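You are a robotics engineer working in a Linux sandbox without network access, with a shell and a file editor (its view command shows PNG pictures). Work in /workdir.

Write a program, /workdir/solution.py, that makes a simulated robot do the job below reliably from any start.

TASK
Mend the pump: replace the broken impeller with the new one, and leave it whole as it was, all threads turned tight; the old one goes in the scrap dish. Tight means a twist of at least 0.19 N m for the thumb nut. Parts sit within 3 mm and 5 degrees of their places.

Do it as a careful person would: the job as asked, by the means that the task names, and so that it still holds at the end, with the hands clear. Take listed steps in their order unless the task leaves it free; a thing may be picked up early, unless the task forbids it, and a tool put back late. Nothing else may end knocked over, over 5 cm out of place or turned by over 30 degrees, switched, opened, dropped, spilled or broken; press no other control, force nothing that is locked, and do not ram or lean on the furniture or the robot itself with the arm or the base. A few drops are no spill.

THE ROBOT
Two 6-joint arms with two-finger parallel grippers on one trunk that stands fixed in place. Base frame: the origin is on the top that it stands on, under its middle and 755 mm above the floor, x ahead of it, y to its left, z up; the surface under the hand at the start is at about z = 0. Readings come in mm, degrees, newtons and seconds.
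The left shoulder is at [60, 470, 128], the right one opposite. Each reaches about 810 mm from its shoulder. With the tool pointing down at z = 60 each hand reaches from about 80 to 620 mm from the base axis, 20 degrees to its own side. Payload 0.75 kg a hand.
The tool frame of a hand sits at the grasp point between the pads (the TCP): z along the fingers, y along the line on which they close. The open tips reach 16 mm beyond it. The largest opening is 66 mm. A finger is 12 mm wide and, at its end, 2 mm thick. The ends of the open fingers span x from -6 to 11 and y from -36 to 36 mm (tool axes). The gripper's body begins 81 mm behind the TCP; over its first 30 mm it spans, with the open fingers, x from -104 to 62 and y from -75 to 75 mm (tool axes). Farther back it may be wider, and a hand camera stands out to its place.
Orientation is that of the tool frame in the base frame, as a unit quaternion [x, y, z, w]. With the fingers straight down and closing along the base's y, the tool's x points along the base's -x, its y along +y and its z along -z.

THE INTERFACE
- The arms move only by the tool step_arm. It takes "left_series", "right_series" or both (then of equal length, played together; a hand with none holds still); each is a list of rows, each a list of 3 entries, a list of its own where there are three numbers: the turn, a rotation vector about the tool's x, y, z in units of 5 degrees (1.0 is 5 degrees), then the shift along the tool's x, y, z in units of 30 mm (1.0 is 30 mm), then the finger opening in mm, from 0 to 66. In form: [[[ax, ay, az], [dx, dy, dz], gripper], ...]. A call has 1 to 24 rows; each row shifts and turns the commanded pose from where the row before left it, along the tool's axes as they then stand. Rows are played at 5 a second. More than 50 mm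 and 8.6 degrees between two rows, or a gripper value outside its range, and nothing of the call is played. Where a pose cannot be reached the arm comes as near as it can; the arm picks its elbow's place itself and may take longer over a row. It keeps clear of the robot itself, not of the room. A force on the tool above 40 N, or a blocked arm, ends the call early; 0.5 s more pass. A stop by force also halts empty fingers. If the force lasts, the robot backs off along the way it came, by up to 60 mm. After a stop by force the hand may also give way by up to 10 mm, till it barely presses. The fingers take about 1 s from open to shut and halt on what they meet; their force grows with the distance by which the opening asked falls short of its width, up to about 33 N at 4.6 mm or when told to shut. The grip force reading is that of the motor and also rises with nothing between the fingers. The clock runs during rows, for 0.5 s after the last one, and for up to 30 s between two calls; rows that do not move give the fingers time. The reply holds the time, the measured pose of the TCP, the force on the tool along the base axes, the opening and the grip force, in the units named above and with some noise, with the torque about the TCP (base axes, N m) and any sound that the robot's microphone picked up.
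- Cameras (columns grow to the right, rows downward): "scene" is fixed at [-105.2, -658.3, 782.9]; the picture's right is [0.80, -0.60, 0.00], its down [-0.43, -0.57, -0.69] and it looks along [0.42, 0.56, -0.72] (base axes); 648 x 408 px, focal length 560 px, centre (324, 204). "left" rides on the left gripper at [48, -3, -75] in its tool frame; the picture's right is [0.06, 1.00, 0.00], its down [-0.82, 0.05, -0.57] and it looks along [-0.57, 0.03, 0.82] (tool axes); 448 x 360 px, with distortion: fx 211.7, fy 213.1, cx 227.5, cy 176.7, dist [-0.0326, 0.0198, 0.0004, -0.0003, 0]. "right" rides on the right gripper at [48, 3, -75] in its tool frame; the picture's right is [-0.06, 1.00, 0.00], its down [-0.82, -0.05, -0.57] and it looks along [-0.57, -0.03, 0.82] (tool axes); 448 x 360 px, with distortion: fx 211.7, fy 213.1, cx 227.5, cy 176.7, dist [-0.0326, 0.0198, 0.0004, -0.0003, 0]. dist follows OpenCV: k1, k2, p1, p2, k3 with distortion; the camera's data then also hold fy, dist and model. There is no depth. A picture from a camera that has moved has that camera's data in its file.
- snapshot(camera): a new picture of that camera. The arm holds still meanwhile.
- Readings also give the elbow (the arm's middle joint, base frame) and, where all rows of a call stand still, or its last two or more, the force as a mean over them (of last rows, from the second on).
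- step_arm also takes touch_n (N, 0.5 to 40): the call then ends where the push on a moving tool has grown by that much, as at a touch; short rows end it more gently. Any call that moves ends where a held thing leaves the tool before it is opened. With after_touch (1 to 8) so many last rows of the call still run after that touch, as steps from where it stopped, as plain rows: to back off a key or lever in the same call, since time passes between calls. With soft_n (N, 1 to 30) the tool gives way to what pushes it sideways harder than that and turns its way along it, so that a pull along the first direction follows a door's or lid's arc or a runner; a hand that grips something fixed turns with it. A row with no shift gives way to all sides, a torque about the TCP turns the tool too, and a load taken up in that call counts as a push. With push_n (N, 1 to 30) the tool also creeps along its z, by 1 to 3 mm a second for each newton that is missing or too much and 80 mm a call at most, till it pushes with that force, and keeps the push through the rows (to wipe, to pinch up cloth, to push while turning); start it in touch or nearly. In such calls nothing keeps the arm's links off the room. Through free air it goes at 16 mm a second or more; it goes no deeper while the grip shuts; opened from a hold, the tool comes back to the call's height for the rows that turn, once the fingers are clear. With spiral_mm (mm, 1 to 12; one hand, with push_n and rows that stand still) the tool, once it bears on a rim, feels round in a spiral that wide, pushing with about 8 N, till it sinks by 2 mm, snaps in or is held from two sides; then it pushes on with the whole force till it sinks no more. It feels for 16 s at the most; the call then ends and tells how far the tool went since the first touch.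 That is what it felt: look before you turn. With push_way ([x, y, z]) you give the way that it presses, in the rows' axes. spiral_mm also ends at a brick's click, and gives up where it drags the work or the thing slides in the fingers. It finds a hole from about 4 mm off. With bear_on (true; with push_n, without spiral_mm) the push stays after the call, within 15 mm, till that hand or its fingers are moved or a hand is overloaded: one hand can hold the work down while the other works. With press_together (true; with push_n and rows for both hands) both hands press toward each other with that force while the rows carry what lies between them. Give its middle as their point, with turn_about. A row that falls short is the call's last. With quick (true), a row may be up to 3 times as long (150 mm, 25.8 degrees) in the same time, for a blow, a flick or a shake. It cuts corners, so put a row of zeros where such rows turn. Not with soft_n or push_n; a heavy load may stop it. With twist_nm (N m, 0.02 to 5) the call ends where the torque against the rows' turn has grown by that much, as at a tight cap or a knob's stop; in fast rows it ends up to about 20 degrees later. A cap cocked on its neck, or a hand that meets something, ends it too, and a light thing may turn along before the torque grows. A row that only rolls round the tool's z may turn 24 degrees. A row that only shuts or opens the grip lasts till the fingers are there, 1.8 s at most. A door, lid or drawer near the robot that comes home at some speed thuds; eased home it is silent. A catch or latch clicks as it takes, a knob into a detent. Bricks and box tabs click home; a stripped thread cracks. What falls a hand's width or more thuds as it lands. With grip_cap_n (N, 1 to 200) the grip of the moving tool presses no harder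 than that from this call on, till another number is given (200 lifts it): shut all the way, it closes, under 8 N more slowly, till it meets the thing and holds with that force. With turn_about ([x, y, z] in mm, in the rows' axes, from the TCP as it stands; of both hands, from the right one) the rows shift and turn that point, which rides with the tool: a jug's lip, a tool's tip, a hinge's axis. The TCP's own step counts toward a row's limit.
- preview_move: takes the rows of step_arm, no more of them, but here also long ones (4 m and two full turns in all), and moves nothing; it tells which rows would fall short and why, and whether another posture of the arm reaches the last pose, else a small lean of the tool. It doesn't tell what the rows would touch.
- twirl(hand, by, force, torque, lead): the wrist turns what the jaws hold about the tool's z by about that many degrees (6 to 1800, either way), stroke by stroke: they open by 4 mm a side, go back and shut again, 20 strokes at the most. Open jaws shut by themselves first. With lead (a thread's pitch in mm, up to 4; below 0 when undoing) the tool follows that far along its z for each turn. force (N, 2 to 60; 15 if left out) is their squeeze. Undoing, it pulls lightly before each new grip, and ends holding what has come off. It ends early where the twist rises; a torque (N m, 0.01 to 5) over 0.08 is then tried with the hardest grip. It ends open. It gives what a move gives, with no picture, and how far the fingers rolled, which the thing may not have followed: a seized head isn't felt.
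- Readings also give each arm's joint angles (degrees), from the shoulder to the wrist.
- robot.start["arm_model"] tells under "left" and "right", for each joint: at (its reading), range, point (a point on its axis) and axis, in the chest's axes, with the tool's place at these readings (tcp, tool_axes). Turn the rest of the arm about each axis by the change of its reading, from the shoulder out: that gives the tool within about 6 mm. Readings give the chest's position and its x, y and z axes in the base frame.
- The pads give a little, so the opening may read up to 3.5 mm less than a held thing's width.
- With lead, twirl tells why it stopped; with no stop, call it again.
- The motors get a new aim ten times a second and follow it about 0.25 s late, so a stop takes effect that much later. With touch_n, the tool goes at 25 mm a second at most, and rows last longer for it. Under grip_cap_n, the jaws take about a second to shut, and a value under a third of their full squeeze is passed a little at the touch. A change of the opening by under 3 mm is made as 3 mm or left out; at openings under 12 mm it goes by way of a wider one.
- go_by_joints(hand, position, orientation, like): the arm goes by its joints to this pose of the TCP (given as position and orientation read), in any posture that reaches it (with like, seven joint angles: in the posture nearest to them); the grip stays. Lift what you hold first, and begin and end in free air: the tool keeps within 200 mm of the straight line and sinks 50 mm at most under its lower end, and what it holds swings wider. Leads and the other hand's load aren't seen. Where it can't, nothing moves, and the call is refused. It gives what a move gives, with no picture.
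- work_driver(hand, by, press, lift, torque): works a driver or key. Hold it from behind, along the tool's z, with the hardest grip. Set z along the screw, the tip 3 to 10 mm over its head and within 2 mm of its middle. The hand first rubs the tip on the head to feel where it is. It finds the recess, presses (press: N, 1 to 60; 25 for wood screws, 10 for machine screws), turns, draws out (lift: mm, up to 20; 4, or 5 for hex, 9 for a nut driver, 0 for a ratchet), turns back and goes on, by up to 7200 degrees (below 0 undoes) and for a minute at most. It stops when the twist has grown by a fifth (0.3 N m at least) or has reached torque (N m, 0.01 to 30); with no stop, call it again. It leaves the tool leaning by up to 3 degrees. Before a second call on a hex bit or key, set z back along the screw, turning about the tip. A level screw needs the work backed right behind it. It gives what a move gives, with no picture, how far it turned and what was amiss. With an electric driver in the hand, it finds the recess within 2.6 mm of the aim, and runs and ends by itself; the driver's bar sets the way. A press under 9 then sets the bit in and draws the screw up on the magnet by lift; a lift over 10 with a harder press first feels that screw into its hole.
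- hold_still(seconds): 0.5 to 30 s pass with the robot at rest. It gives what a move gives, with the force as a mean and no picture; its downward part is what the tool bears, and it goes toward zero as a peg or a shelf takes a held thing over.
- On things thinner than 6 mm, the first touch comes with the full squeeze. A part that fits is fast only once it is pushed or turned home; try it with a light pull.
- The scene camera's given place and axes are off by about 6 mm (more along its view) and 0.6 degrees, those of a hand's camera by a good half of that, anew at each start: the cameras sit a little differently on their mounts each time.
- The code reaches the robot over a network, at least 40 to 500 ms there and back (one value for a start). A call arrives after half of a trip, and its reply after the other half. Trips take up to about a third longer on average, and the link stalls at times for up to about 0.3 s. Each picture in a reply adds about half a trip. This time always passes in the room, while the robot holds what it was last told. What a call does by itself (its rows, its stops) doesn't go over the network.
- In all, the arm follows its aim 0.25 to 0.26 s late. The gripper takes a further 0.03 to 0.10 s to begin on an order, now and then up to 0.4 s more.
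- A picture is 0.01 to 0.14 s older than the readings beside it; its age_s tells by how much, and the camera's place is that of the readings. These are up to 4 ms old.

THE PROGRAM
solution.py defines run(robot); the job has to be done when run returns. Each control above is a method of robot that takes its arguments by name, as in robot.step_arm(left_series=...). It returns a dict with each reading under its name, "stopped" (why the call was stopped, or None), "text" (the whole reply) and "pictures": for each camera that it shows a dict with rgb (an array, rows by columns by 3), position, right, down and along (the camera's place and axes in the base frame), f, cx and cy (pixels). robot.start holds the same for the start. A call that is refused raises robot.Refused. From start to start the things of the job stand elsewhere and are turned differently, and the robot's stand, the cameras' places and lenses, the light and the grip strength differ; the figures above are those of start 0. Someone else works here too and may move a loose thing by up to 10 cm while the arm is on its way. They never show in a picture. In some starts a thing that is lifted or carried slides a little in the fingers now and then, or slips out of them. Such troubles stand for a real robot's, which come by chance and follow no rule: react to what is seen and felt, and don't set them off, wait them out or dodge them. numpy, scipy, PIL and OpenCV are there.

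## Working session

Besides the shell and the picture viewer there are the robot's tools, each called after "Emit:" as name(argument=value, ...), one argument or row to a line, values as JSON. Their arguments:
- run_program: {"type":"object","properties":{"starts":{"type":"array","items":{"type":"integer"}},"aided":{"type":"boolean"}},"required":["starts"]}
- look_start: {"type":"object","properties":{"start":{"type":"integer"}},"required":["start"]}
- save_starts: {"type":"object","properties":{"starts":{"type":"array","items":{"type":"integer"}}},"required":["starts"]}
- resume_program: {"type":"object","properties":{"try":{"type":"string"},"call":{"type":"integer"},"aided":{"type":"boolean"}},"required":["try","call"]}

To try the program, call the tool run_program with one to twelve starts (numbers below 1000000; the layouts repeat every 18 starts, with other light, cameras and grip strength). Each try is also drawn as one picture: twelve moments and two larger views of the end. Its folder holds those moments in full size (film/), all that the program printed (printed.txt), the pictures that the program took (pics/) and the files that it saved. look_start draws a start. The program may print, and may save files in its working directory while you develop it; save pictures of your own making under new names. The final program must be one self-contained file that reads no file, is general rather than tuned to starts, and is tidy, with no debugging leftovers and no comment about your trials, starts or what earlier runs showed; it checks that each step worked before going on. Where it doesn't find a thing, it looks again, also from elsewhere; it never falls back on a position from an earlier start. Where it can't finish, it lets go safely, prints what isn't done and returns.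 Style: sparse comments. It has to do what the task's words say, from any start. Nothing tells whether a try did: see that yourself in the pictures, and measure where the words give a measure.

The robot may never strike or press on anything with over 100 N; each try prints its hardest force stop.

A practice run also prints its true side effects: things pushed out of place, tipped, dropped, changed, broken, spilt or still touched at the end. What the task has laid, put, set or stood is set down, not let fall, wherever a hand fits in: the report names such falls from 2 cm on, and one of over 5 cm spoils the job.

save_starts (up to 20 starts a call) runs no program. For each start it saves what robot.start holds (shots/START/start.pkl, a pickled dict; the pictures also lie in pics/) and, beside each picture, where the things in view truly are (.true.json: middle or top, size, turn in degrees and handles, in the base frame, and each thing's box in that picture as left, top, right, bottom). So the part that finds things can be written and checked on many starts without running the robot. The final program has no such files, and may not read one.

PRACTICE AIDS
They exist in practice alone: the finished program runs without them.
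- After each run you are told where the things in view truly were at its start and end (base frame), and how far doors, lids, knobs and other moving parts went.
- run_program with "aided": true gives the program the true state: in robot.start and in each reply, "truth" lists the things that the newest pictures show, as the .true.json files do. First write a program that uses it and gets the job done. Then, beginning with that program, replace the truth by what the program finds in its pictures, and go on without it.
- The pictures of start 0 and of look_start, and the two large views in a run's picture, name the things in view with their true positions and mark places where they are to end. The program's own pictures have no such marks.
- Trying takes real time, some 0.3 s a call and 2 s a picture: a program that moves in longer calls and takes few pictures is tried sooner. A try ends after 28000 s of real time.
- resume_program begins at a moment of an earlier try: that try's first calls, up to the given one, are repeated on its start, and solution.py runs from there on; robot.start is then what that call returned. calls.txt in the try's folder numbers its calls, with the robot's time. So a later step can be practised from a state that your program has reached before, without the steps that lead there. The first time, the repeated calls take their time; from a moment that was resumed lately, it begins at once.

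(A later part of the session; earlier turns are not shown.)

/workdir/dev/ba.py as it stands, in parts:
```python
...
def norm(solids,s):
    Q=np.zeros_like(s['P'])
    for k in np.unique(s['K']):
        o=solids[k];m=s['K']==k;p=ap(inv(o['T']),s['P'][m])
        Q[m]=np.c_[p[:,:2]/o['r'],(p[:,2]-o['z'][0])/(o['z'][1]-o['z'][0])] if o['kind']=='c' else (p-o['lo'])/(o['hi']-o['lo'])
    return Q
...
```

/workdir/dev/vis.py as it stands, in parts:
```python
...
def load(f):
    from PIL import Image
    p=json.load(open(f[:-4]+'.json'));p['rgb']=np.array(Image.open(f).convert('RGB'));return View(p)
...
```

```bash
cd /workdir; cut -c1-230 runs/022_start3/log.txt | head -70
```

```text
=== CHECKPOINT 0 call 0 time 0.0 find the pump
18 19 r sighted 436 0.89 [-1.87 -0.1 -0.86 0.47 0.2 0.09] |Fz -8 Tz -0.03 w 65.9
20 22 r sighted 508 0.93 [-1.27 4.73 -0.55 0.94 0.27 -0.07] |Fz 5 Tz 0.06 w 65.9
22 25 r sighted 391 0.93 [1.77 -0.85 2.04 0.02 0.6 -0.07] |Fz 4 Tz 0.04 w 65.9
24 29 r sighted 281 0.96 [0.71 -1.78 -0.59 0.07 -0.03 -0.03] |Fz -6 Tz -0.05 w 65.9
26 33 r sighted 420 0.95 [0.28 0.25 0.6 -0.13 0.14 0.01] |Fz -4 Tz -0.1 w 65.9
28 35 r sighted 511 0.92 [0.07 0.57 -0.16 0.13 -0.12 -0.09] |Fz 3 Tz 0.02 w 65.9
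30 39 r sighted 262 0.91 [-0.13 -0.2 1.01 -0.22 -0.12 0.09] |Fz -6 Tz -0.01 w 65.9
32 41 r sighted 470 0.94 [0.05 -0.23 0.17 0.02 0.1 -0.18] |Fz -8 Tz -0.06 w 65.9
34 44 r sighted 326 0.95 [-0.09 0.06 0.13 0.09 0.06 -0.09] |Fz 4 Tz -0.03 w 65.9
36 46 r sighted 526 0.94 [-0.01 0.09 0.07 -0.32 0.06 0.11] |Fz -7 Tz -0.05 w 65.9
36 46 r free [0 0.89 0.22 0.03 1.33 -0.95 0 0 0.15 0.46 0.03] 3.33 [221.73 -129.82 0.] |Fz -7 Tz -0.05 w 65.9
36 46 r fingers 0.98 [1.11 -2.44 1.27 -0.13 -0.33 -0.07] [-2.7 -1.82 2.09 -0.08 0.23 0.] |Fz -7 Tz -0.05 w 65.9
36 46 r calibrated [0 0.84 0.15 0.03 1.4 -1.15 0 0 1.35 0.45 -0.] [-2.69 -1.65 3.68 -0.08 0.23 0.2] 3.33 [221.7 -129.88 0.] |Fz -7 Tz -0.05 w 65.9
=== CHECKPOINT 1 call 36 time 46.2 find the new impeller
52 72 l sighted 69 0.97 [-14.46 12.24 -9.37 0.23 2.31 -1.63] |Fz -4 Tz -0.05 w 65.9
54 75 l sighted 68 0.87 [-3.03 -8.02 -0.13 0.13 0.78 -0.59] |Fz 7 Tz 0.06 w 65.9
56 78 l sighted 85 0.96 [0.9 -1.22 -1.36 0.86 0.87 0.7] |Fz 5 Tz 0.11 w 65.9
58 83 l sighted 76 0.99 [-1.02 0.45 0.54 0.02 -1.06 0.03] |Fz -9 Tz -0.11 w 65.9
60 85 l sighted 116 0.97 [-0.11 -0.7 0.39 -0.04 -0.41 0.11] |Fz -1 Tz 0.02 w 65.9
62 86 l sighted 54 0.71 [0.05 0.67 -0.36 -1.13 0.55 -0.32] |Fz -2 Tz -0.02 w 65.9
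64 90 l sighted 88 0.98 [-0.14 -0.1 0.53 -0.09 -0.45 -0.17] |Fz 6 Tz -0.08 w 65.9
66 93 l sighted 64 0.95 [1.1 -0.49 1.2 -0.69 0.42 0.5] |Fz -9 Tz -0.09 w 65.9
66 93 l free [0 -0.53 0.98 4.12 -2.28 3.17 0 0 0.03 -0.12 -0.09] 3.19 [289.27 126.96 6.] |Fz -9 Tz -0.09 w 65.9
66 93 l fingers 1.0 [-0.04 -1.62 1.08 -0.18 0.15 -0.17] [0.05 -3.91 -3.13 0.05 0.34 0.] |Fz -9 Tz -0.09 w 65.9
66 93 l calibrated [0 -0.66 1.03 4.11 -2.22 2.95 0 0 0.44 -0.12 -0.03] [0.07 -4.15 -1.77 0.03 0.33 -0.22] 3.13 [289.26 127.04 6.] |Fz -9 Tz -0.09 w 65.9
=== CHECKPOINT 2 call 67 time 98.9 take a thumb nut off
70 103 r pump 431 0.9 [0.08 0.1 -0.13 0.09 0.08 -0.06] |Fz -4 Tz 0.01 w 65.9
70 103 r over seat thumb nut 54 0.87 -0.09 |Fz -4 Tz 0.01 w 65.9
118 177 r probe -0.05 |Fz 4 Tz -0.05 w 22.1
125 188 r probe -0.12 |Fz 0 Tz -0.11 w 22.1
129 194 r parted thumb nut 257 0.89 14.74 0.64 |Fz -9 Tz 0.0 w 22.1
129 194 r park thumb nut [395. -390 0.] |Fz -9 Tz 0.0 w 22.1
133 207 r in hand thumb nut 59 0.8 [0.2 -0.5 -1.3 -0.1 0.2 0.] 67 0.89 [-1. -0.7 -0.1 0.3 -1.4 -0.] |Fz 5 Tz 0.03 w 22.1
136 212 r sunk 3 [1.85 0.94 -0.18 0.08 -0.34 -0.08] |Fz 17 Tz 0.03 w 22.1
=== CHECKPOINT 3 call 139 time 215.8 take a thumb nut off
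142 220 r pump 465 0.93 [-0.03 -0.16 0.24 -0.05 -0.16 0.43] |Fz -4 Tz 0.01 w 65.9
142 220 r over seat thumb nut 54 0.85 0.09 |Fz -4 Tz 0.01 w 65.9
190 294 r probe -0.1 |Fz 2 Tz -0.1 w 22.1
198 306 r probe 0.01 |Fz 0 Tz 0.01 w 22.1
202 312 r parted thumb nut 210 0.93 14.39 0.29 |Fz -10 Tz 0.01 w 22.1
202 312 r park thumb nut [365. -445. 0.] |Fz -10 Tz 0.01 w 22.1
203 318 r TROUBLE the thumb nut was DROPPED |Fz 0 Tz 0.01 w 0.0
204 318 r LOST [250.04 -190.58 162.69] mot 226 -130 52 -94 0; imp 294 134 16 -9 0; hou 224 -130 90 -94 0; nut 403 -388 8 -121 0; nut 250 -177 64 63 0; nut 201 -176 104 -94 0 |Fz 0 Tz 0.01 w 0.0
211 331 r recognised thumb nut 0.13 [12. 0.] 5:90/90 5:50/-120 2:50/165 at [268. -209.4 12.6] nut 403 -388 8 -121 0; nut 250 -177 64 63 0; nut 201 -176 104 -94 0 |Fz 5 Tz -0.03 w 65.6
216 344 r recognised 3:50/-105 1:0/140 0:50/180 at [273.2 -188.6 5.1] |Fz 5 Tz 0.03 w 65.6
225 360 r sweep 0.97 [244. -176. 56.] 0.45 [250 -176. 76.] 0.32 [236. -182. 76.] 0.26 [250 -190 56.] 0.25 [258. -170 56.] |Fz -7 Tz -0.04 w 65.6
231 377 r recognised thumb nut 0.99 [0 0.] 61:0/0 35:180/180 33:50/-90 at [244.8 -175.9 54.1] nut 403 -388 8 -121 0; nut 250 -177 64 63 0; nut 201 -176 104 -94 0 |Fz 7 Tz -0.04 w 65.6
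231 377 r found thumb nut 97 0.8 [-0.16 -0.19 1.33 0.01] [244.64 -176.11 55.44] |Fz 7 Tz -0.04 w 65.6
231 377 r plans 35 3.39 |Fz 7 Tz -0.04 w 65.6
231 377 r pinch thumb nut 0.02 [250.26 -179.35 76.93] axis [-0.22 0.13 -0.97] [48.38 6.33 113.25 16.42 62.53 71.71] |Fz 7 Tz -0.04 w 65.6
239 393 r seen 73.59 [0 0 2.8] |Fz -3 Tz -0.02 w 65.6
241 397 r at [0.2 -0.2 -0.64 -0.07 -0.04 0.14] |Fz 6 Tz 0.11 w 39.4
244 402 r lay thumb nut 0 0.93 lean 14 heading 120 [365. -445. 0.] 9.44 124 |Fz -9 Tz -0.07 w 23.8
251 417 r sunk 3 [0.9 1.15 0.47 -0.1 -0.34 0.11] |Fz 22 Tz -0.2 w 23.8
262 434 r recognised thumb nut 0.98 [2. 0.] 67:0/0 31:180/180 29:50/-165 at [367. -445. -1.] nut 403 -388 8 -121 0; nut 372 -444 8 -147 0; nut 201 -176 104 -94 0 |Fz -5 Tz 0.02 w 65.9
262 434 r found thumb nut 114 0.77 [0.09 0.04 -0.17 0.] [367.09 -444.96 -1.16] |Fz -5 Tz 0.02 w 65.9
267 443 r corners |Fz -0 Tz -0.04 w 23.2
276 452 r park thumb nut [365. -445. 0.] |Fz -10 Tz 0.06 w 22.1
278 456 r in hand thumb nut 47 0.61 [0.2 -0.4 -2.9 -0.1 0.2 0.] 69 0.92 [-2.3 -0.7 -0.1 0.7 -1.8 -0.] |Fz -2 Tz -0.12 w 22.1
282 462 r sunk 6 [1.03 0.55 -1.58 0.05 -0.33 0.05] |Fz 23 Tz 0.03 w 22.1
=== CHECKPOINT 4 call 285 time 465.2 take a thumb nut off
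287 469 r pump 434 0.91 [-0.91 -0.06 0 0.03 0.18 0.18] |Fz -4 Tz -0.02 w 65.9
287 469 r over seat thumb nut 63 0.84 0.51 |Fz -4 Tz -0.02 w 65.9
329 537 r probe -0.05 |Fz 8 Tz -0.05 w 22.1
336 548 r probe -0.02 |Fz 0 Tz -0.02 w 22.1
340 554 r parted thumb nut 230 0.92 13.94 0.08 |Fz -9 Tz 0.04 w 22.1
340 554 r park thumb nut [315. -480 0.] |Fz -9 Tz 0.04 w 22.1
344 567 r in hand thumb nut 46 0.61 [0.2 -0.5 -1.9 -0.1 0.2 -0.] 68 0.9 [-1.6 -0.8 0.2 0.7 -1.3 0.] |Fz 1 Tz 0.01 w 22.1
348 573 r sunk 6 [0.82 -0.25 -2.16 0.22 -0.39 -0.47] |Fz 27 Tz -0.17 w 22.1
```

```bash
cd /workdir; grep -n "CHECKPOINT 12" runs/022_start3/log.txt; sed -n '/CHECKPOINT 9 /,$p' runs/022_start3/log.txt | cut -c1-200 | sed 's/|Fz.*//' | head -150
```

```text
147:=== CHECKPOINT 12 call 570 time 926.6 turn a thumb nut tight
=== CHECKPOINT 9 call 486 time 795.9 fit the new impeller
494 808 r recognised new impeller 0.87 [0 2.] 151:0/-15 29:180/-155 -7:112/15 at [199.9 64. 6.] imp 205 63 16 -14 0; imp 268 -354 14 -106 0 
494 808 r found new impeller 170 0.98 [0 -0.7 1.68 1.41] [199.89 63.3 7.69] 
501 820 r take new impeller [1.81 0.02 21.7] 
504 825 r pump 213 0.91 [0.26 -0.34 0.18 -0.1 -0.17 -0.1] 
504 825 r in hand new impeller 20 0.24 [-1. 0.1 0 -0.1 0 2.] 95 0.94 [-2.1 -0.6 -2.4 -0.4 -0.5 -0.6] 
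509 832 r dipped new impeller [0 0.] [-0.25 0.02 -7.81 -1.31 0.68] 
512 836 r sunk 3 [-0.42 0.37 0.69 -0.08 0.05 0.02] 
517 846 r pump 412 0.93 [-0.41 0 0.22 -0.05 0.1 -0.06] 
517 846 r over seat new impeller 57 0.85 1.49 
=== CHECKPOINT 10 call 517 time 845.9 fit the shaft cap
523 855 r recognised shaft cap 0.95 [0 2.] 41:0/-26 30:180/154 28:90/-45 at [381.7 -503.9 -1.] cap 386 -503 7 -30 0 
523 855 r found shaft cap 77 0.92 [-0.1 -0.23 -1.01 -0.] [381.6 -504.13 -2.] 
528 862 r take shaft cap [2.51 -0.26 18.38] 
531 869 r pump 289 0.9 [-0.12 0.11 -0.23 0.03 -0.11 0.04] 
531 869 r in hand shaft cap 27 0.93 [-0.4 -0.6 0 0 0 -0.] 27 0.93 [-0.6 -0.6 0.3 -0.2 -0.5 -0.] 
535 876 r dipped shaft cap [0 0.] [0.21 -0.22 -7. -1.14 0.46] 
536 877 r pushed 10 [0.64 0.06 0.67] False 
537 879 r pushed 16 [0.24 -0.05 -0.43] True 
537 879 r pushed 22 [0.24 -0.05 -0.43] True 
543 884 r pump 424 0.94 [0.11 -0.07 0.12 -0.03 0.09 -0.03] 
543 884 r over seat shaft cap 33 1.0 0.43 
=== CHECKPOINT 11 call 543 time 884.4 fit the housing
548 894 r found housing 501 0.96 [-0.14 0.11 -0.18 0.01] [259.64 -593.76 0.09] 
552 901 r take housing [3.52 -0.09 64.97] 
556 909 r pump 149 0.83 [-0.09 -0.42 -0.13 0.08 0.07 -0.23] 
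556 909 r in hand housing 207 0.67 [-1.2 -0.8 -0.2 0 -0.3 -0.1] 210 0.66 [-1.2 -0.7 -0.7 0 -0.5 -0.1] 
562 918 r dipped housing [0 0.] [0.12 1.45 -8.64 -1.41 0.58] 
565 922 r sunk 3 [-0.41 0.17 -0.17 0.17 -0.06 0.11] 
570 927 r pump 451 0.93 [-0.16 0.38 0.18 -0.03 -0.24 0.23] 
570 927 r over seat housing 252 0.95 0.12 
=== CHECKPOINT 12 call 570 time 926.6 turn a thumb nut tight
576 937 r recognised thumb nut 0.99 [0 0.] 56:0/-29 29:180/151 27:50/-60 at [398. -389. 0.] nut 403 -388 8 -121 0; nut 446 -433 8 -78 0; nut 321 -479 8 -138 0 
576 937 r found thumb nut 108 0.73 [-0.02 0.31 -0.7 0.08] [397.97 -388.72 -0.69] 
588 958 r pump 285 0.93 [-0.2 0.17 0.33 -0.24 0.06 0.19] 
588 958 r in hand thumb nut 37 0.5 [0.2 -0.5 -1.7 -0.1 0.2 -0.] 60 0.81 [-1.3 -0.7 0.1 0 -0.8 0.] 
592 964 r dipped thumb nut [0 0.] [0 0 -1.11 -0.15 -0.07] 
596 970 r parted thumb nut 250 0.89 5.13 0.6 
596 970 r started -1.29 False 
600 977 r pump 289 0.93 [-0.12 -0.02 0 -0.01 -0.04 -0.05] 
600 977 r in hand thumb nut 58 0.79 [0 0 -0.2 0 0 -0.] 58 0.8 [-0.3 0 -0.1 0.1 -1. 0.] 
606 985 r dipped thumb nut [0 0.] [0.23 0.95 -1.12 -0.2 0.03] 
610 991 r parted thumb nut 247 0.88 5.18 0.58 
610 991 r started -1.17 False 
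614 998 r pump 288 0.94 [0.05 -0.05 0.04 -0.04 0.02 0.01] 
614 998 r in hand thumb nut 60 0.83 [0 0 -0.1 0 0 0.] 60 0.83 [-0.4 0 0.1 0.2 -1.6 0.] 
619 1006 r dipped thumb nut [1.3 0.] [0.55 -0.19 -1.07 -0.05 -0.01] 
623 1012 r parted thumb nut 247 0.89 5.34 0.58 
623 1012 r started -1.24 False 
627 1019 r pump 283 0.93 [-0.04 0.21 0.06 0.05 0.01 0.05] 
627 1019 r in hand thumb nut 61 0.84 [0 0 -0.1 0 0 0.] 62 0.86 [-0.2 0 -0.1 0 -0.9 -0.] 
631 1025 r dipped thumb nut [-1.3 0.] [0.12 0.16 -2.06 -0.63 0.15] 
635 1031 r parted thumb nut 245 0.86 0.44 1.01 
635 1031 r started -3.35 True 
642 1046 r pump 401 0.88 [1.46 -1.7 -0.34 0.34 0.32 -0.82] 
642 1046 r over seat thumb nut 60 0.76 4.01 
681 1134 r STOP stopped in row 11 (right hand): the torque grew by the amount asked; the commanded pose is 
681 1134 r down 0.0 118.32 [0.06 0.08 0.07 0.03 0.07] 
694 1145 r twists 0.35 [0.26 0.35 0.33 0.37 0.45] 
700 1151 r pump 465 0.94 [3. -0.54 -0.32 0.22 -0.07 -0.43] 
700 1151 r over seat thumb nut 58 0.97 0.01 
=== CHECKPOINT 13 call 700 time 1151.1 turn a thumb nut tight
706 1160 r recognised thumb nut 0.0 [-30 -30.] -3:90/45 -3:50/180 -5:0/-38 at [317.5 -484.1 17.6] nut 281 -137 104 7 0; nut 446 -433 8 -78 0; nut 321 -479 8 -138 0 
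714 1177 r sweep 0.85 [439. -434. 0.] 0.19 [439. -419. 0.] 0.14 [424. -431. 0.] 0.10 [454. -434. 0.] 0.07 [430 -446. 0.] 
720 1192 r recognised thumb nut 0.98 [2. 2.] 65:0/0 31:180/180 30:50/-150 at [441.1 -433.4 -2.] nut 281 -137 104 7 0; nut 446 -433 8 -78 0; nut 321 -479 8 -138 0 
720 1192 r found thumb nut 114 0.76 [-0.26 0.5 1.09 0.] [440.89 -432.93 -0.9] 
729 1209 r take thumb nut [-0.39 0.71 24.06] 
734 1226 r pump 299 0.91 [-0.2 -0.04 0.34 -0.49 -0.05 0.11] 
734 1226 r in hand thumb nut 37 0.5 [0.2 -0.4 -2.2 -0.1 0.2 -0.] 61 0.83 [-2.1 -0.6 0.5 0.4 -1.4 0.] 
734 1226 r park thumb nut [395. -390 0.] 
739 1239 r in hand thumb nut 60 0.81 [0 0 -0.3 0.1 -0.2 0.] 61 0.81 [0.4 0 -1. 0.1 -0.6 0.] 
743 1245 r sunk 6 [-0.05 0.24 -2.04 0.08 -0.17 -0.06] 
746 1249 r TROUBLE the thumb nut doesn't go on 
756 1262 r recognised thumb nut 0.99 [0 0.] 58:0/-29 31:180/151 28:50/165 at [395. -389.7 -2.] nut 281 -137 104 7 0; nut 399 -389 8 -28 0; nut 321 -479 8 -138 0 
756 1262 r found thumb nut 104 0.7 [-0.63 -0.04 1.06 0.61] [394.39 -389.77 -0.93] 
768 1283 r pump 301 0.92 [0.08 0.39 0.01 0.01 0.02 -0.] 
768 1283 r in hand thumb nut 39 0.51 [0.2 -0.5 -1.5 -0.1 0.2 0.] 57 0.78 [-0.8 -0.7 0 -0.6 1.4 0.] 
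773 1290 r dipped thumb nut [0 0.] [0.1 0.87 -0.28 0.23 0.05] 
777 1296 r parted thumb nut 196 0.86 -0.11 0.67 
777 1296 r started -3.04 True 
784 1311 r pump 398 0.84 [-0.57 0.59 0.61 0.05 -0.16 0.57] 
784 1311 r over seat thumb nut 69 0.93 3.41 
809 1357 r take thumb nut [-0.32 0.7 24.63] 
825 1401 r STOP stopped in row 15 (right hand): the torque grew by the amount asked; the commanded pose is 
825 1401 r down 0.0 148.16 [0.01 0.04 0 0.03 0.01] 
837 1412 r twists 0.3 [0.19 0.27 0.33 0.36] 
843 1417 r pump 417 0.81 [0.03 -1.65 -0.32 0.14 -0.01 -1.09] 
843 1417 r over seat thumb nut 67 0.92 0.41 
=== CHECKPOINT 14 call 843 time 1416.8 turn a thumb nut tight
849 1426 r recognised thumb nut 0.98 [0 0.] 56:0/-45 23:180/135 22:50/150 at [316. -480.2 -2.] nut 281 -138 104 7 0; nut 211 -85 104 79 0; nut 321 -479 8 -138 0 
849 1426 r found thumb nut 111 0.74 [-0.21 0.51 1.15 0.16] [315.76 -479.66 -0.84] 
859 1445 r TROUBLE the thumb nut was DROPPED 
860 1445 r LOST [280.78 -322.52 135.51] mot 229 -133 52 -95 0; imp 228 -133 66 -96 0; hou 227 -134 90 -94 0; nut 281 -138 104 7 0; nut 211 -85 104 79 0; nut 289 -339 12 -173 0; imp 242 -361 14 -100 0 
871 1462 r recognised thumb nut 0.99 [4. -18.] 76:0/117 44:50/105 36:50/165 at [283.8 -338.5 3.] nut 281 -138 104 7 0; nut 211 -85 104 79 0; nut 289 -339 12 -173 0 
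871 1462 r found thumb nut 102 0.75 [-0.15 -0.51 0.46 -0.] [283.63 -339.03 3.47] 
871 1462 r plans 56 2.41 
871 1462 r pinch thumb nut 0.01 [283.88 -338.91 26.76] axis [0.23 0.12 -0.97] [31.18 -11.9 147.2 -2.36 27.76 7.39] 
878 1475 r seen 76.81 [0 0 0.] 
880 1479 r at [0.08 0.82 0.47 0.14 0.2 0.28] 
881 1480 r take thumb nut [6.8 -0.79 22.78] 
883 1484 r lay thumb nut 0 0.89 lean -14 heading 160 [395. -390 0.] 4.12 119 
890 1500 r sunk 6 [-0.29 -0.42 -2.2 -0.14 0.12 0.34] 
901 1518 r recognised thumb nut 0.98 [0 0.] 69:0/0 32:180/180 29:50/-150 at [396. -391. -2.] nut 281 -138 104 7 0; nut 211 -85 104 79 0; nut 401 -391 8 -42 0 
901 1518 r found thumb nut 111 0.75 [-0.23 0 0.46 -0.] [395.77 -391. -1.53] 
910 1531 r settled 6 [-0.54 -0.28 0.79 -0.11 0.22 -0.42] 
920 1553 r pump 340 0.95 [0.05 0.35 -0.4 -0.35 0.21 0.18] 
920 1553 r in hand thumb nut 39 0.52 [0.3 -0.7 -2.5 -0.1 0.2 -0.] 62 0.83 [-1.8 -0.7 0 0 -0.7 -0.] 
920 1553 r park thumb nut [395. -390 0.] 
925 1566 r in hand thumb nut 65 0.86 [0 0.1 -0.2 0.1 -0.2 0.] 67 0.88 [0 0 -0.5 0.6 -1.6 0.] 
929 1573 r sunk 6 [0.58 0.2 -1.71 -0.08 -0.08 -0.18] 
932 1576 r TROUBLE the thumb nut doesn't go on 
942 1590 r recognised thumb nut 0.99 [-2. 0.] 59:0/-29 30:180/151 23:50/-60 at [394.6 -389.8 -2.] nut 281 -138 104 7 0; nut 211 -85 104 79 0; nut 399 -389 8 15 0 
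942 1590 r found thumb nut 111 0.74 [-0.09 0.17 1.15 0.03] [394.51 -389.66 -0.84] 
954 1611 r pump 348 0.94 [0.06 0.18 0.27 -0.02 0.02 0.01] 
954 1611 r in hand thumb nut 36 0.48 [0.2 -0.6 -2.3 -0.1 0.2 0.] 62 0.83 [-0.6 -0.5 -0.8 -1.7 3. 0.] 
959 1618 r dipped thumb nut [0 0.] [-2.24 0.42 -1.37 -0.38 0.48] 
963 1624 r parted thumb nut 217 0.87 0.63 0.8 
963 1624 r started -4.41 True 
970 1639 r pump 465 0.87 [-1.19 -3.84 -0.47 0.28 0.01 -1.66] 
970 1639 r over seat thumb nut 54 0.91 4.92 
1010 1724 r STOP stopped in row 10 (right hand): the torque grew by the amount asked; the commanded pose is 
1010 1724 r down 0.55 115.74 [0 0.01 -0.03 0.07 -0.02] 
1017 1730 r twists 0.3 [0.35 0.34] 
1023 1735 r pump 467 0.9 [-0.31 -1.52 0.05 0.21 -0.06 0.36] 
1023 1735 r over seat thumb nut 69 0.95 0.53 
=== CHECKPOINT 15 call 1023 time 1735.3 check the work
1025 1737 r pump 416 0.9 [-0.17 -0.07 -0.27 0.04 -0.04 -0.01] 
1025 1737 r over seat thumb nut 59 0.88 0.16 
1027 1739 r pump 454 0.91 [0.22 -0.03 0.16 -0.05 0.02 0.04] 
1027 1739 r over seat thumb nut 49 0.82 0.43 
1029 1740 r pump 482 0.9 [-0.28 -0.14 0.07 0.01 0.05 0.02] 
1029 1740 r over seat thumb nut 63 0.86 1.36 
1031 1741 r pump 475 0.88 [0 0.03 -0.04 -0.02 -0.02 -0.] 
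1031 1741 r over seat thumb nut 62 0.85 1.22 
1036 1748 r corners 
1041 1752 r STOP stopped in row 2 (right hand): the torque grew by the amount asked; the commanded pose is 
1041 1752 r down 1.22 -9.55 [] 
1043 1753 r twists 0.33 [0.34 0.39] 
1049 1759 r pump 469 0.91 [0.21 0.53 -0.05 0.06 0.02 -0.5] 
1049 1759 r over seat thumb nut 69 0.87 1.79 
1049 1759 r TROUBLE the thumb nut isn't tight 
1051 1760 r pump 415 0.9 [-0.17 0.05 -0.05 -0.07 -0.04 -0.02] 
1051 1760 r over seat thumb nut 57 0.9 0.07 
1053 1762 r pump 460 0.9 [-0.09 0.01 0.17 0.01 -0.04 0.05] 
1053 1762 r over seat thumb nut 50 0.79 0.58 
1055 1763 r pump 468 0.9 [-0.12 -0.02 -0.03 0.02 0.07 -0.03] 
1055 1763 r over seat thumb nut 65 0.89 1.32 
1057 1764 r pump 465 0.89 [0.39 0.14 -0.13 -0.01 -0.03 -0.02] 
1057 1764 r over seat thumb nut 66 0.88 1.16 
1062 1770 r corners 
```

```bash
cd /workdir; for r in runs/018_* runs/020_* runs/021_* runs/022_start14; do echo "$r: $(sed -n '/CHECKPOINT 12 /,$p' $r/log.txt | grep -E 'in hand thumb|dipped thumb|started' | sed -E 's/\|Fz.*//; s/^[0-9]+ [0-9]+ r //; s/thumb nut //; s/in hand/\n   IH/' | tr -d '\n' | sed 's/   IH/\n IH/g')"; done | cut -c1-210
```

```text
runs/018_start0: 
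 IH 34 0.71 [-0.7 -0.2 0 0 0 0.] 34 0.72 [-1.6 -0.2 1.4 -0.2 1.1 0.] started -0.06 [1.51 -0.21 6.67] 
 IH 32 0.68 [-0.1 -0.1 0 0 0 -0.] 33 0.71 [-1.3 -0.1 1.8 -0.2 1.5 -0.] started -1.11 [-0.13 0.1 4.93] 
 IH 30 0.65 [0.1 -0.1 0 0 0 -0.] 33 0.71 [-1.1 -0.1 1.9 -0.5 1.6 -0.] started -0.98 [-0.63 -0.31 6.13] 
 IH 27 0.63 [0.6 -0.2 0 0 0 0.] 35 0.78 [0.4 -0.2 0.7 -1.5 2.8 0.] started -2.1 [-0.49 -0.16 2.14] 
 IH 34 0.69 [-3. -0.1 0.1 0 0 -0.] 43 0.87 [0.3 0.2 -4.3 0.1 0.2 -0.] started -3.08 [-1.18 0.1 3.3] 
runs/018_start1: 
runs/018_start2: 
runs/018_start5: 
runs/018_start7: 
 IH 32 0.73 [-0.6 -0.9 0 0 0 -0.] 33 0.74 [-0.8 -1. 0.2 0.1 -0.6 0.] started -1.24 [0.45 0.49 4.95] 
 IH 32 0.73 [0.2 -0.7 0 0 0 0.] 33 0.76 [-0.9 -0.9 1. 1. -2.2 0.] started -1.09 [-0.39 -0.22 4.67] 
 IH 29 0.67 [-0.1 -0.8 0 0 0 0.] 34 0.77 [-0.8 -0.8 1.2 -0.6 1.1 0.] started -1.15 [-0.52 0.02 4.2] 
runs/018_start8: 
runs/020_start10: 
runs/020_start11: 
runs/020_start3: 
runs/020_start4: 
runs/020_start6: 
runs/020_start9: 
runs/021_start11: 
runs/022_start14: 
 IH 58 0.88 [-0.2 0.6 1. 0.1 -0.2 0.] 60 0.89 [0 0.7 0.3 0.2 -0.9 0.] dipped [0 0.] [1.03 -0.64 -0.69 -0.3 0.02] started -1.77 True 
 IH 50 0.72 [-0.2 0.5 -0.1 0.1 -0.1 0.] 57 0.81 [0.4 0.8 -1.2 0.1 -0.4 0.] dipped [0 0.] [0.68 1.09 -0.82 0.15 0.16] started -3.11 True 
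 IH 63 0.91 [-0.2 0.5 1. 0.1 -0.2 0.] 61 0.88 [0.1 0.5 0 1.2 -2. 0.] dipped [0 0.] [1.07 -0.67 -2.04 -0.52 0.23] started -3.22 True 
```

```bash
cd /workdir/dev; cat > t46.py <<'E'
import pickle,sys,numpy as np
L=pickle.load(open(f'/workdir/runs/{sys.argv[1]}/rec.pkl','rb')); last={}
for i,(n,kw,r) in enumerate(L):
    if n not in('snapshot','start'): continue
    for t in r.get('truth',[]):
        c=t.get('centre') or t.get('top'); k=t['name']
        if c is None or not any(s in k for s in sys.argv[2:]): continue
        c=np.array(c[:3]); 
        if k not in last or np.linalg.norm(last[k][1]-c)>4: print(i,k,c.round(),round(t['yaw']),'prev seen',last.get(k,[None])[0])
        last[k]=(i,c)
E
python3 t46.py 022_start3 dish broken "nut" | head -60
```

```text
0 thumb nut [ 278. -134.  104.] -94 prev seen None
0 thumb nut [208. -82. 104.] -94 prev seen 0
0 thumb nut [ 201. -176.  104.] -94 prev seen 0
0 scrap dish [ 268. -354.   15.] -111 prev seen None
3 thumb nut [ 278. -134.  104.] -94 prev seen 0
3 thumb nut [208. -82. 104.] -94 prev seen 3
3 thumb nut [ 201. -176.  104.] -94 prev seen 3
6 thumb nut [ 278. -134.  104.] -94 prev seen 3
6 thumb nut [208. -82. 104.] -94 prev seen 6
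6 thumb nut [ 201. -176.  104.] -94 prev seen 6
9 thumb nut [ 278. -134.  104.] -94 prev seen 6
9 thumb nut [208. -82. 104.] -94 prev seen 9
9 thumb nut [ 201. -176.  104.] -94 prev seen 9
12 thumb nut [ 278. -134.  104.] -94 prev seen 9
12 thumb nut [208. -82. 104.] -94 prev seen 12
12 thumb nut [ 201. -176.  104.] -94 prev seen 12
15 thumb nut [ 278. -134.  104.] -94 prev seen 12
15 thumb nut [208. -82. 104.] -94 prev seen 15
15 thumb nut [ 201. -176.  104.] -94 prev seen 15
18 thumb nut [ 278. -134.  104.] -94 prev seen 15
18 thumb nut [208. -82. 104.] -94 prev seen 18
18 thumb nut [ 201. -176.  104.] -94 prev seen 18
18 broken impeller [ 226. -130.   66.] -94 prev seen None
20 thumb nut [ 278. -134.  104.] -94 prev seen 18
20 thumb nut [208. -82. 104.] -94 prev seen 20
20 thumb nut [ 201. -176.  104.] -94 prev seen 20
22 thumb nut [ 278. -134.  104.] -94 prev seen 20
22 thumb nut [208. -82. 104.] -94 prev seen 22
22 thumb nut [ 201. -176.  104.] -94 prev seen 22
24 thumb nut [ 278. -134.  104.] -94 prev seen 22
24 thumb nut [208. -82. 104.] -94 prev seen 24
24 thumb nut [ 201. -176.  104.] -94 prev seen 24
26 thumb nut [ 278. -134.  104.] -94 prev seen 24
26 thumb nut [208. -82. 104.] -94 prev seen 26
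26 thumb nut [ 201. -176.  104.] -94 prev seen 26
28 thumb nut [ 278. -134.  104.] -94 prev seen 26
28 thumb nut [208. -82. 104.] -94 prev seen 28
28 thumb nut [ 201. -176.  104.] -94 prev seen 28
30 thumb nut [ 278. -134.  104.] -94 prev seen 28
30 thumb nut [208. -82. 104.] -94 prev seen 30
30 thumb nut [ 201. -176.  104.] -94 prev seen 30
32 thumb nut [ 278. -134.  104.] -94 prev seen 30
32 thumb nut [208. -82. 104.] -94 prev seen 32
32 thumb nut [ 201. -176.  104.] -94 prev seen 32
34 thumb nut [ 278. -134.  104.] -94 prev seen 32
34 thumb nut [208. -82. 104.] -94 prev seen 34
34 thumb nut [ 201. -176.  104.] -94 prev seen 34
36 thumb nut [ 278. -134.  104.] -94 prev seen 34
36 thumb nut [208. -82. 104.] -94 prev seen 36
36 thumb nut [ 201. -176.  104.] -94 prev seen 36
41 thumb nut [ 278. -134.  104.] -94 prev seen 36
41 thumb nut [208. -82. 104.] -94 prev seen 41
41 thumb nut [ 201. -176.  104.] -94 prev seen 41
43 thumb nut [ 278. -134.  104.] -94 prev seen 41
43 thumb nut [208. -82. 104.] -94 prev seen 43
43 thumb nut [ 201. -176.  104.] -94 prev seen 43
46 thumb nut [ 278. -134.  104.] -94 prev seen 43
46 thumb nut [208. -82. 104.] -94 prev seen 46
46 thumb nut [ 201. -176.  104.] -94 prev seen 46
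49 thumb nut [ 278. -134.  104.] -94 prev seen 46Traceback (most recent call last):
  File "/workdir/dev/t46.py", line 9, in <module>
    if k not in last or np.linalg.norm(last[k][1]-c)>4: print(i,k,c.round(),round(t['yaw']),'prev seen',last.get(k,[None])[0])
                                                        ~~~~~^^^^^^^^^^^^^^^^^^^^^^^^^^^^^^^^^^^^^^^^^^^^^^^^^^^^^^^^^^^^^^^^^
BrokenPipeError: [Errno 32] Broken pipe
```

```bash
cd /workdir/dev; cat > t46.py <<'E'
import pickle,sys,numpy as np
L=pickle.load(open(f'/workdir/runs/{sys.argv[1]}/rec.pkl','rb')); seen={}
for i,(n,kw,r) in enumerate(L):
    if n not in('snapshot','start'): continue
    for t in r.get('truth',[]):
        c=t.get('centre') or t.get('top'); k=t['name']
        if c is None or not any(s in k for s in sys.argv[2:]) or c[2]>40: continue
        c=np.array(c[:3]); S=seen.setdefault(k,[])
        m=[s for s in S if np.linalg.norm(s[0]-c)<4]
        if m: m[0][2]=i
        else: S.append([c,i,i])
for k,S in seen.items(): print(k,'; '.join(f'{c.round()} {a}-{b}' for c,a,b in S))
E
python3 t46.py 022_start3 dish broken "nut" housing cap| cut -c1-900
```

```text
scrap dish [ 268. -354.   15.] 0-1134
thumb nut [ 403. -388.    8.] 142-901; [ 372. -444.    8.] 259-344; [ 446. -433.    8.] 354-720; [ 321. -479.    8.] 354-849; [ 399. -389.    8.] 753-942; [ 289. -339.   12.] 860-878
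pump housing [ 264. -591.   34.] 374-548
shaft cap [ 399. -507.    7.] 404-414; [ 386. -503.    7.] 430-523
broken impeller [ 268. -354.   14.] 455-849; [ 242. -361.   14.] 860-1134
```

```bash
cd /workdir; sed -n '/CHECKPOINT 5 /,/CHECKPOINT 9 /p' runs/022_start3/log.txt | cut -c1-170 | sed 's/|Fz.*//' | head -60
```

```text
=== CHECKPOINT 5 call 351 time 576.6 take the housing off
354 581 r pump 454 0.93 [0.02 -0.48 -0.04 -0.07 -0.21 0.6] 
354 581 r over seat housing 247 0.94 0.25 
360 589 r take housing [2.64 0.44 65.07] 
362 591 r parted housing 77 0.97 23.69 0.75 
363 594 r park housing [260 -595. 0.] 
365 599 r in hand housing 273 0.84 [-0.2 -0.5 -0.1 -0.1 -0.1 0.2] 267 0.82 [-0.2 -0.4 -0.1 -0.2 -0.1 0.2] 
368 604 r sunk 3 [-0.36 -0.05 -0.7 0.07 0.02 -0.18] 
=== CHECKPOINT 6 call 371 time 607.5 take the shaft cap off
374 613 l pump 174 0.75 [-6.27 -5.31 0 1.07 0.43 -1.55] 80.02 
377 615 l pump 240 0.79 [0.09 0.38 -0.01 -0.5 0.04 0.09] 79.34 
384 625 l sunk 6 [0.45 -1.24 -2.51 -0.4 0.12 0.24] 
385 627 l pressed [2.04 -5.26 -2.46 -1.97 -0.08 0.55] 
388 632 r pump 347 0.82 [0.12 0.02 0.06 -0.06 0.01 0.1] 
388 632 r over seat shaft cap 30 0.93 -0.47 
393 638 r take shaft cap [2.63 0.27 18.2] 
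395 643 r parted shaft cap 227 0.82 35.19 0.34 
400 644 r park shaft cap [380 -505. 0.] 
402 659 r in hand shaft cap 33 1.0 [-1.2 -0.6 0 0 0 0.] 33 1.0 [-1.5 -0.6 0.6 -0.1 -0.3 0.] 
403 662 r TROUBLE the shaft cap was DROPPED 
404 662 r LOST [381.8 -505.74 25.61] mot 226 -131 52 -93 0; imp 294 134 16 -9 0; hou 264 -591 34 -143 0; cap 399 -507 7 -10 0; nut 403 -388 8 -121 0; nut 446 -433 8 -78 0
414 676 r recognised shaft cap 0.96 [12. -2.] 39:0/-26 29:180/154 25:90/-75 at [393.8 -507.7 0.] cap 399 -507 7 -10 0 
414 676 r found shaft cap 75 0.89 [0.21 -0.5 -1.75 0.03] [394. -508.25 -1.74] 
418 683 r take shaft cap [2.59 0.1 18.35] 
419 684 r park shaft cap [380 -505. 0.] 
421 686 r in hand shaft cap 33 1.0 [-1.1 -0.6 0 0 0 0.] 33 1.0 [-1.1 -0.6 0.1 -0.1 -0.4 0.] 
425 692 r sunk 6 [1.58 0.09 -2.97 0.03 -0.37 -0.13] 
=== CHECKPOINT 7 call 428 time 695.6 put the broken impeller in the scrap dish
430 700 r pump 329 0.83 [-0.35 0.11 -0.39 0.13 0.04 -0.02] 
430 700 r over seat broken impeller 27 0.58 9.75 
437 708 r take broken impeller [1.82 0.16 23.19] 
439 710 r parted broken impeller 194 0.95 33.31 0.2 
445 723 r dish [-2.64 -1.2] 
447 726 r in hand broken impeller 54 0.81 [-0.1 -1. 0 -0.2 0.2 2.4] 68 0.97 [0.1 -0.9 -0.5 -1.9 0.7 0.5] 
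450 732 r sunk 3 [0.68 1.19 -0.3 0.02 -0.08 0.02] 
458 745 r dish [0.6 0.26] 
463 751 r recognised broken impeller 0.97 [-2. -2.] 130:0/-16 18:180/-176 7:129/135 at [263.2 -353.8 4.] imp 294 134 16 -9 0; imp 268 -354 14 -106 0 
463 751 r found broken impeller 158 0.9 [-0.5 -0.51 0.26 -0.45] [262.72 -354.31 4.27] 
=== CHECKPOINT 8 call 463 time 751.0 bring the new impeller within reach
463 654 l relay [200 60 6.] 
471 769 l recognised new impeller 0.99 [0 2.] 134:0/-10 21:180/-130 -6:112/-150 at [289.3 127. 6.] imp 294 134 16 -9 0; imp 268 -354 14 -106 0 
471 769 l found new impeller 155 0.92 [0.09 0.03 -0.18 0.3] [289.35 127.07 5.83] 
475 778 l take new impeller [3.4 0.02 21.9] 
478 782 l in hand new impeller 36 0.37 [-1.3 0.1 0 0 0 0.4] 43 0.43 [-0.6 1.1 -2.1 -3.4 -0.5 1.6] 
481 787 l sunk 3 [-0.15 -0.93 -0.36 -0.19 -0.07 -0.16] 
=== CHECKPOINT 9 call 486 time 795.9 fit the new impeller
```

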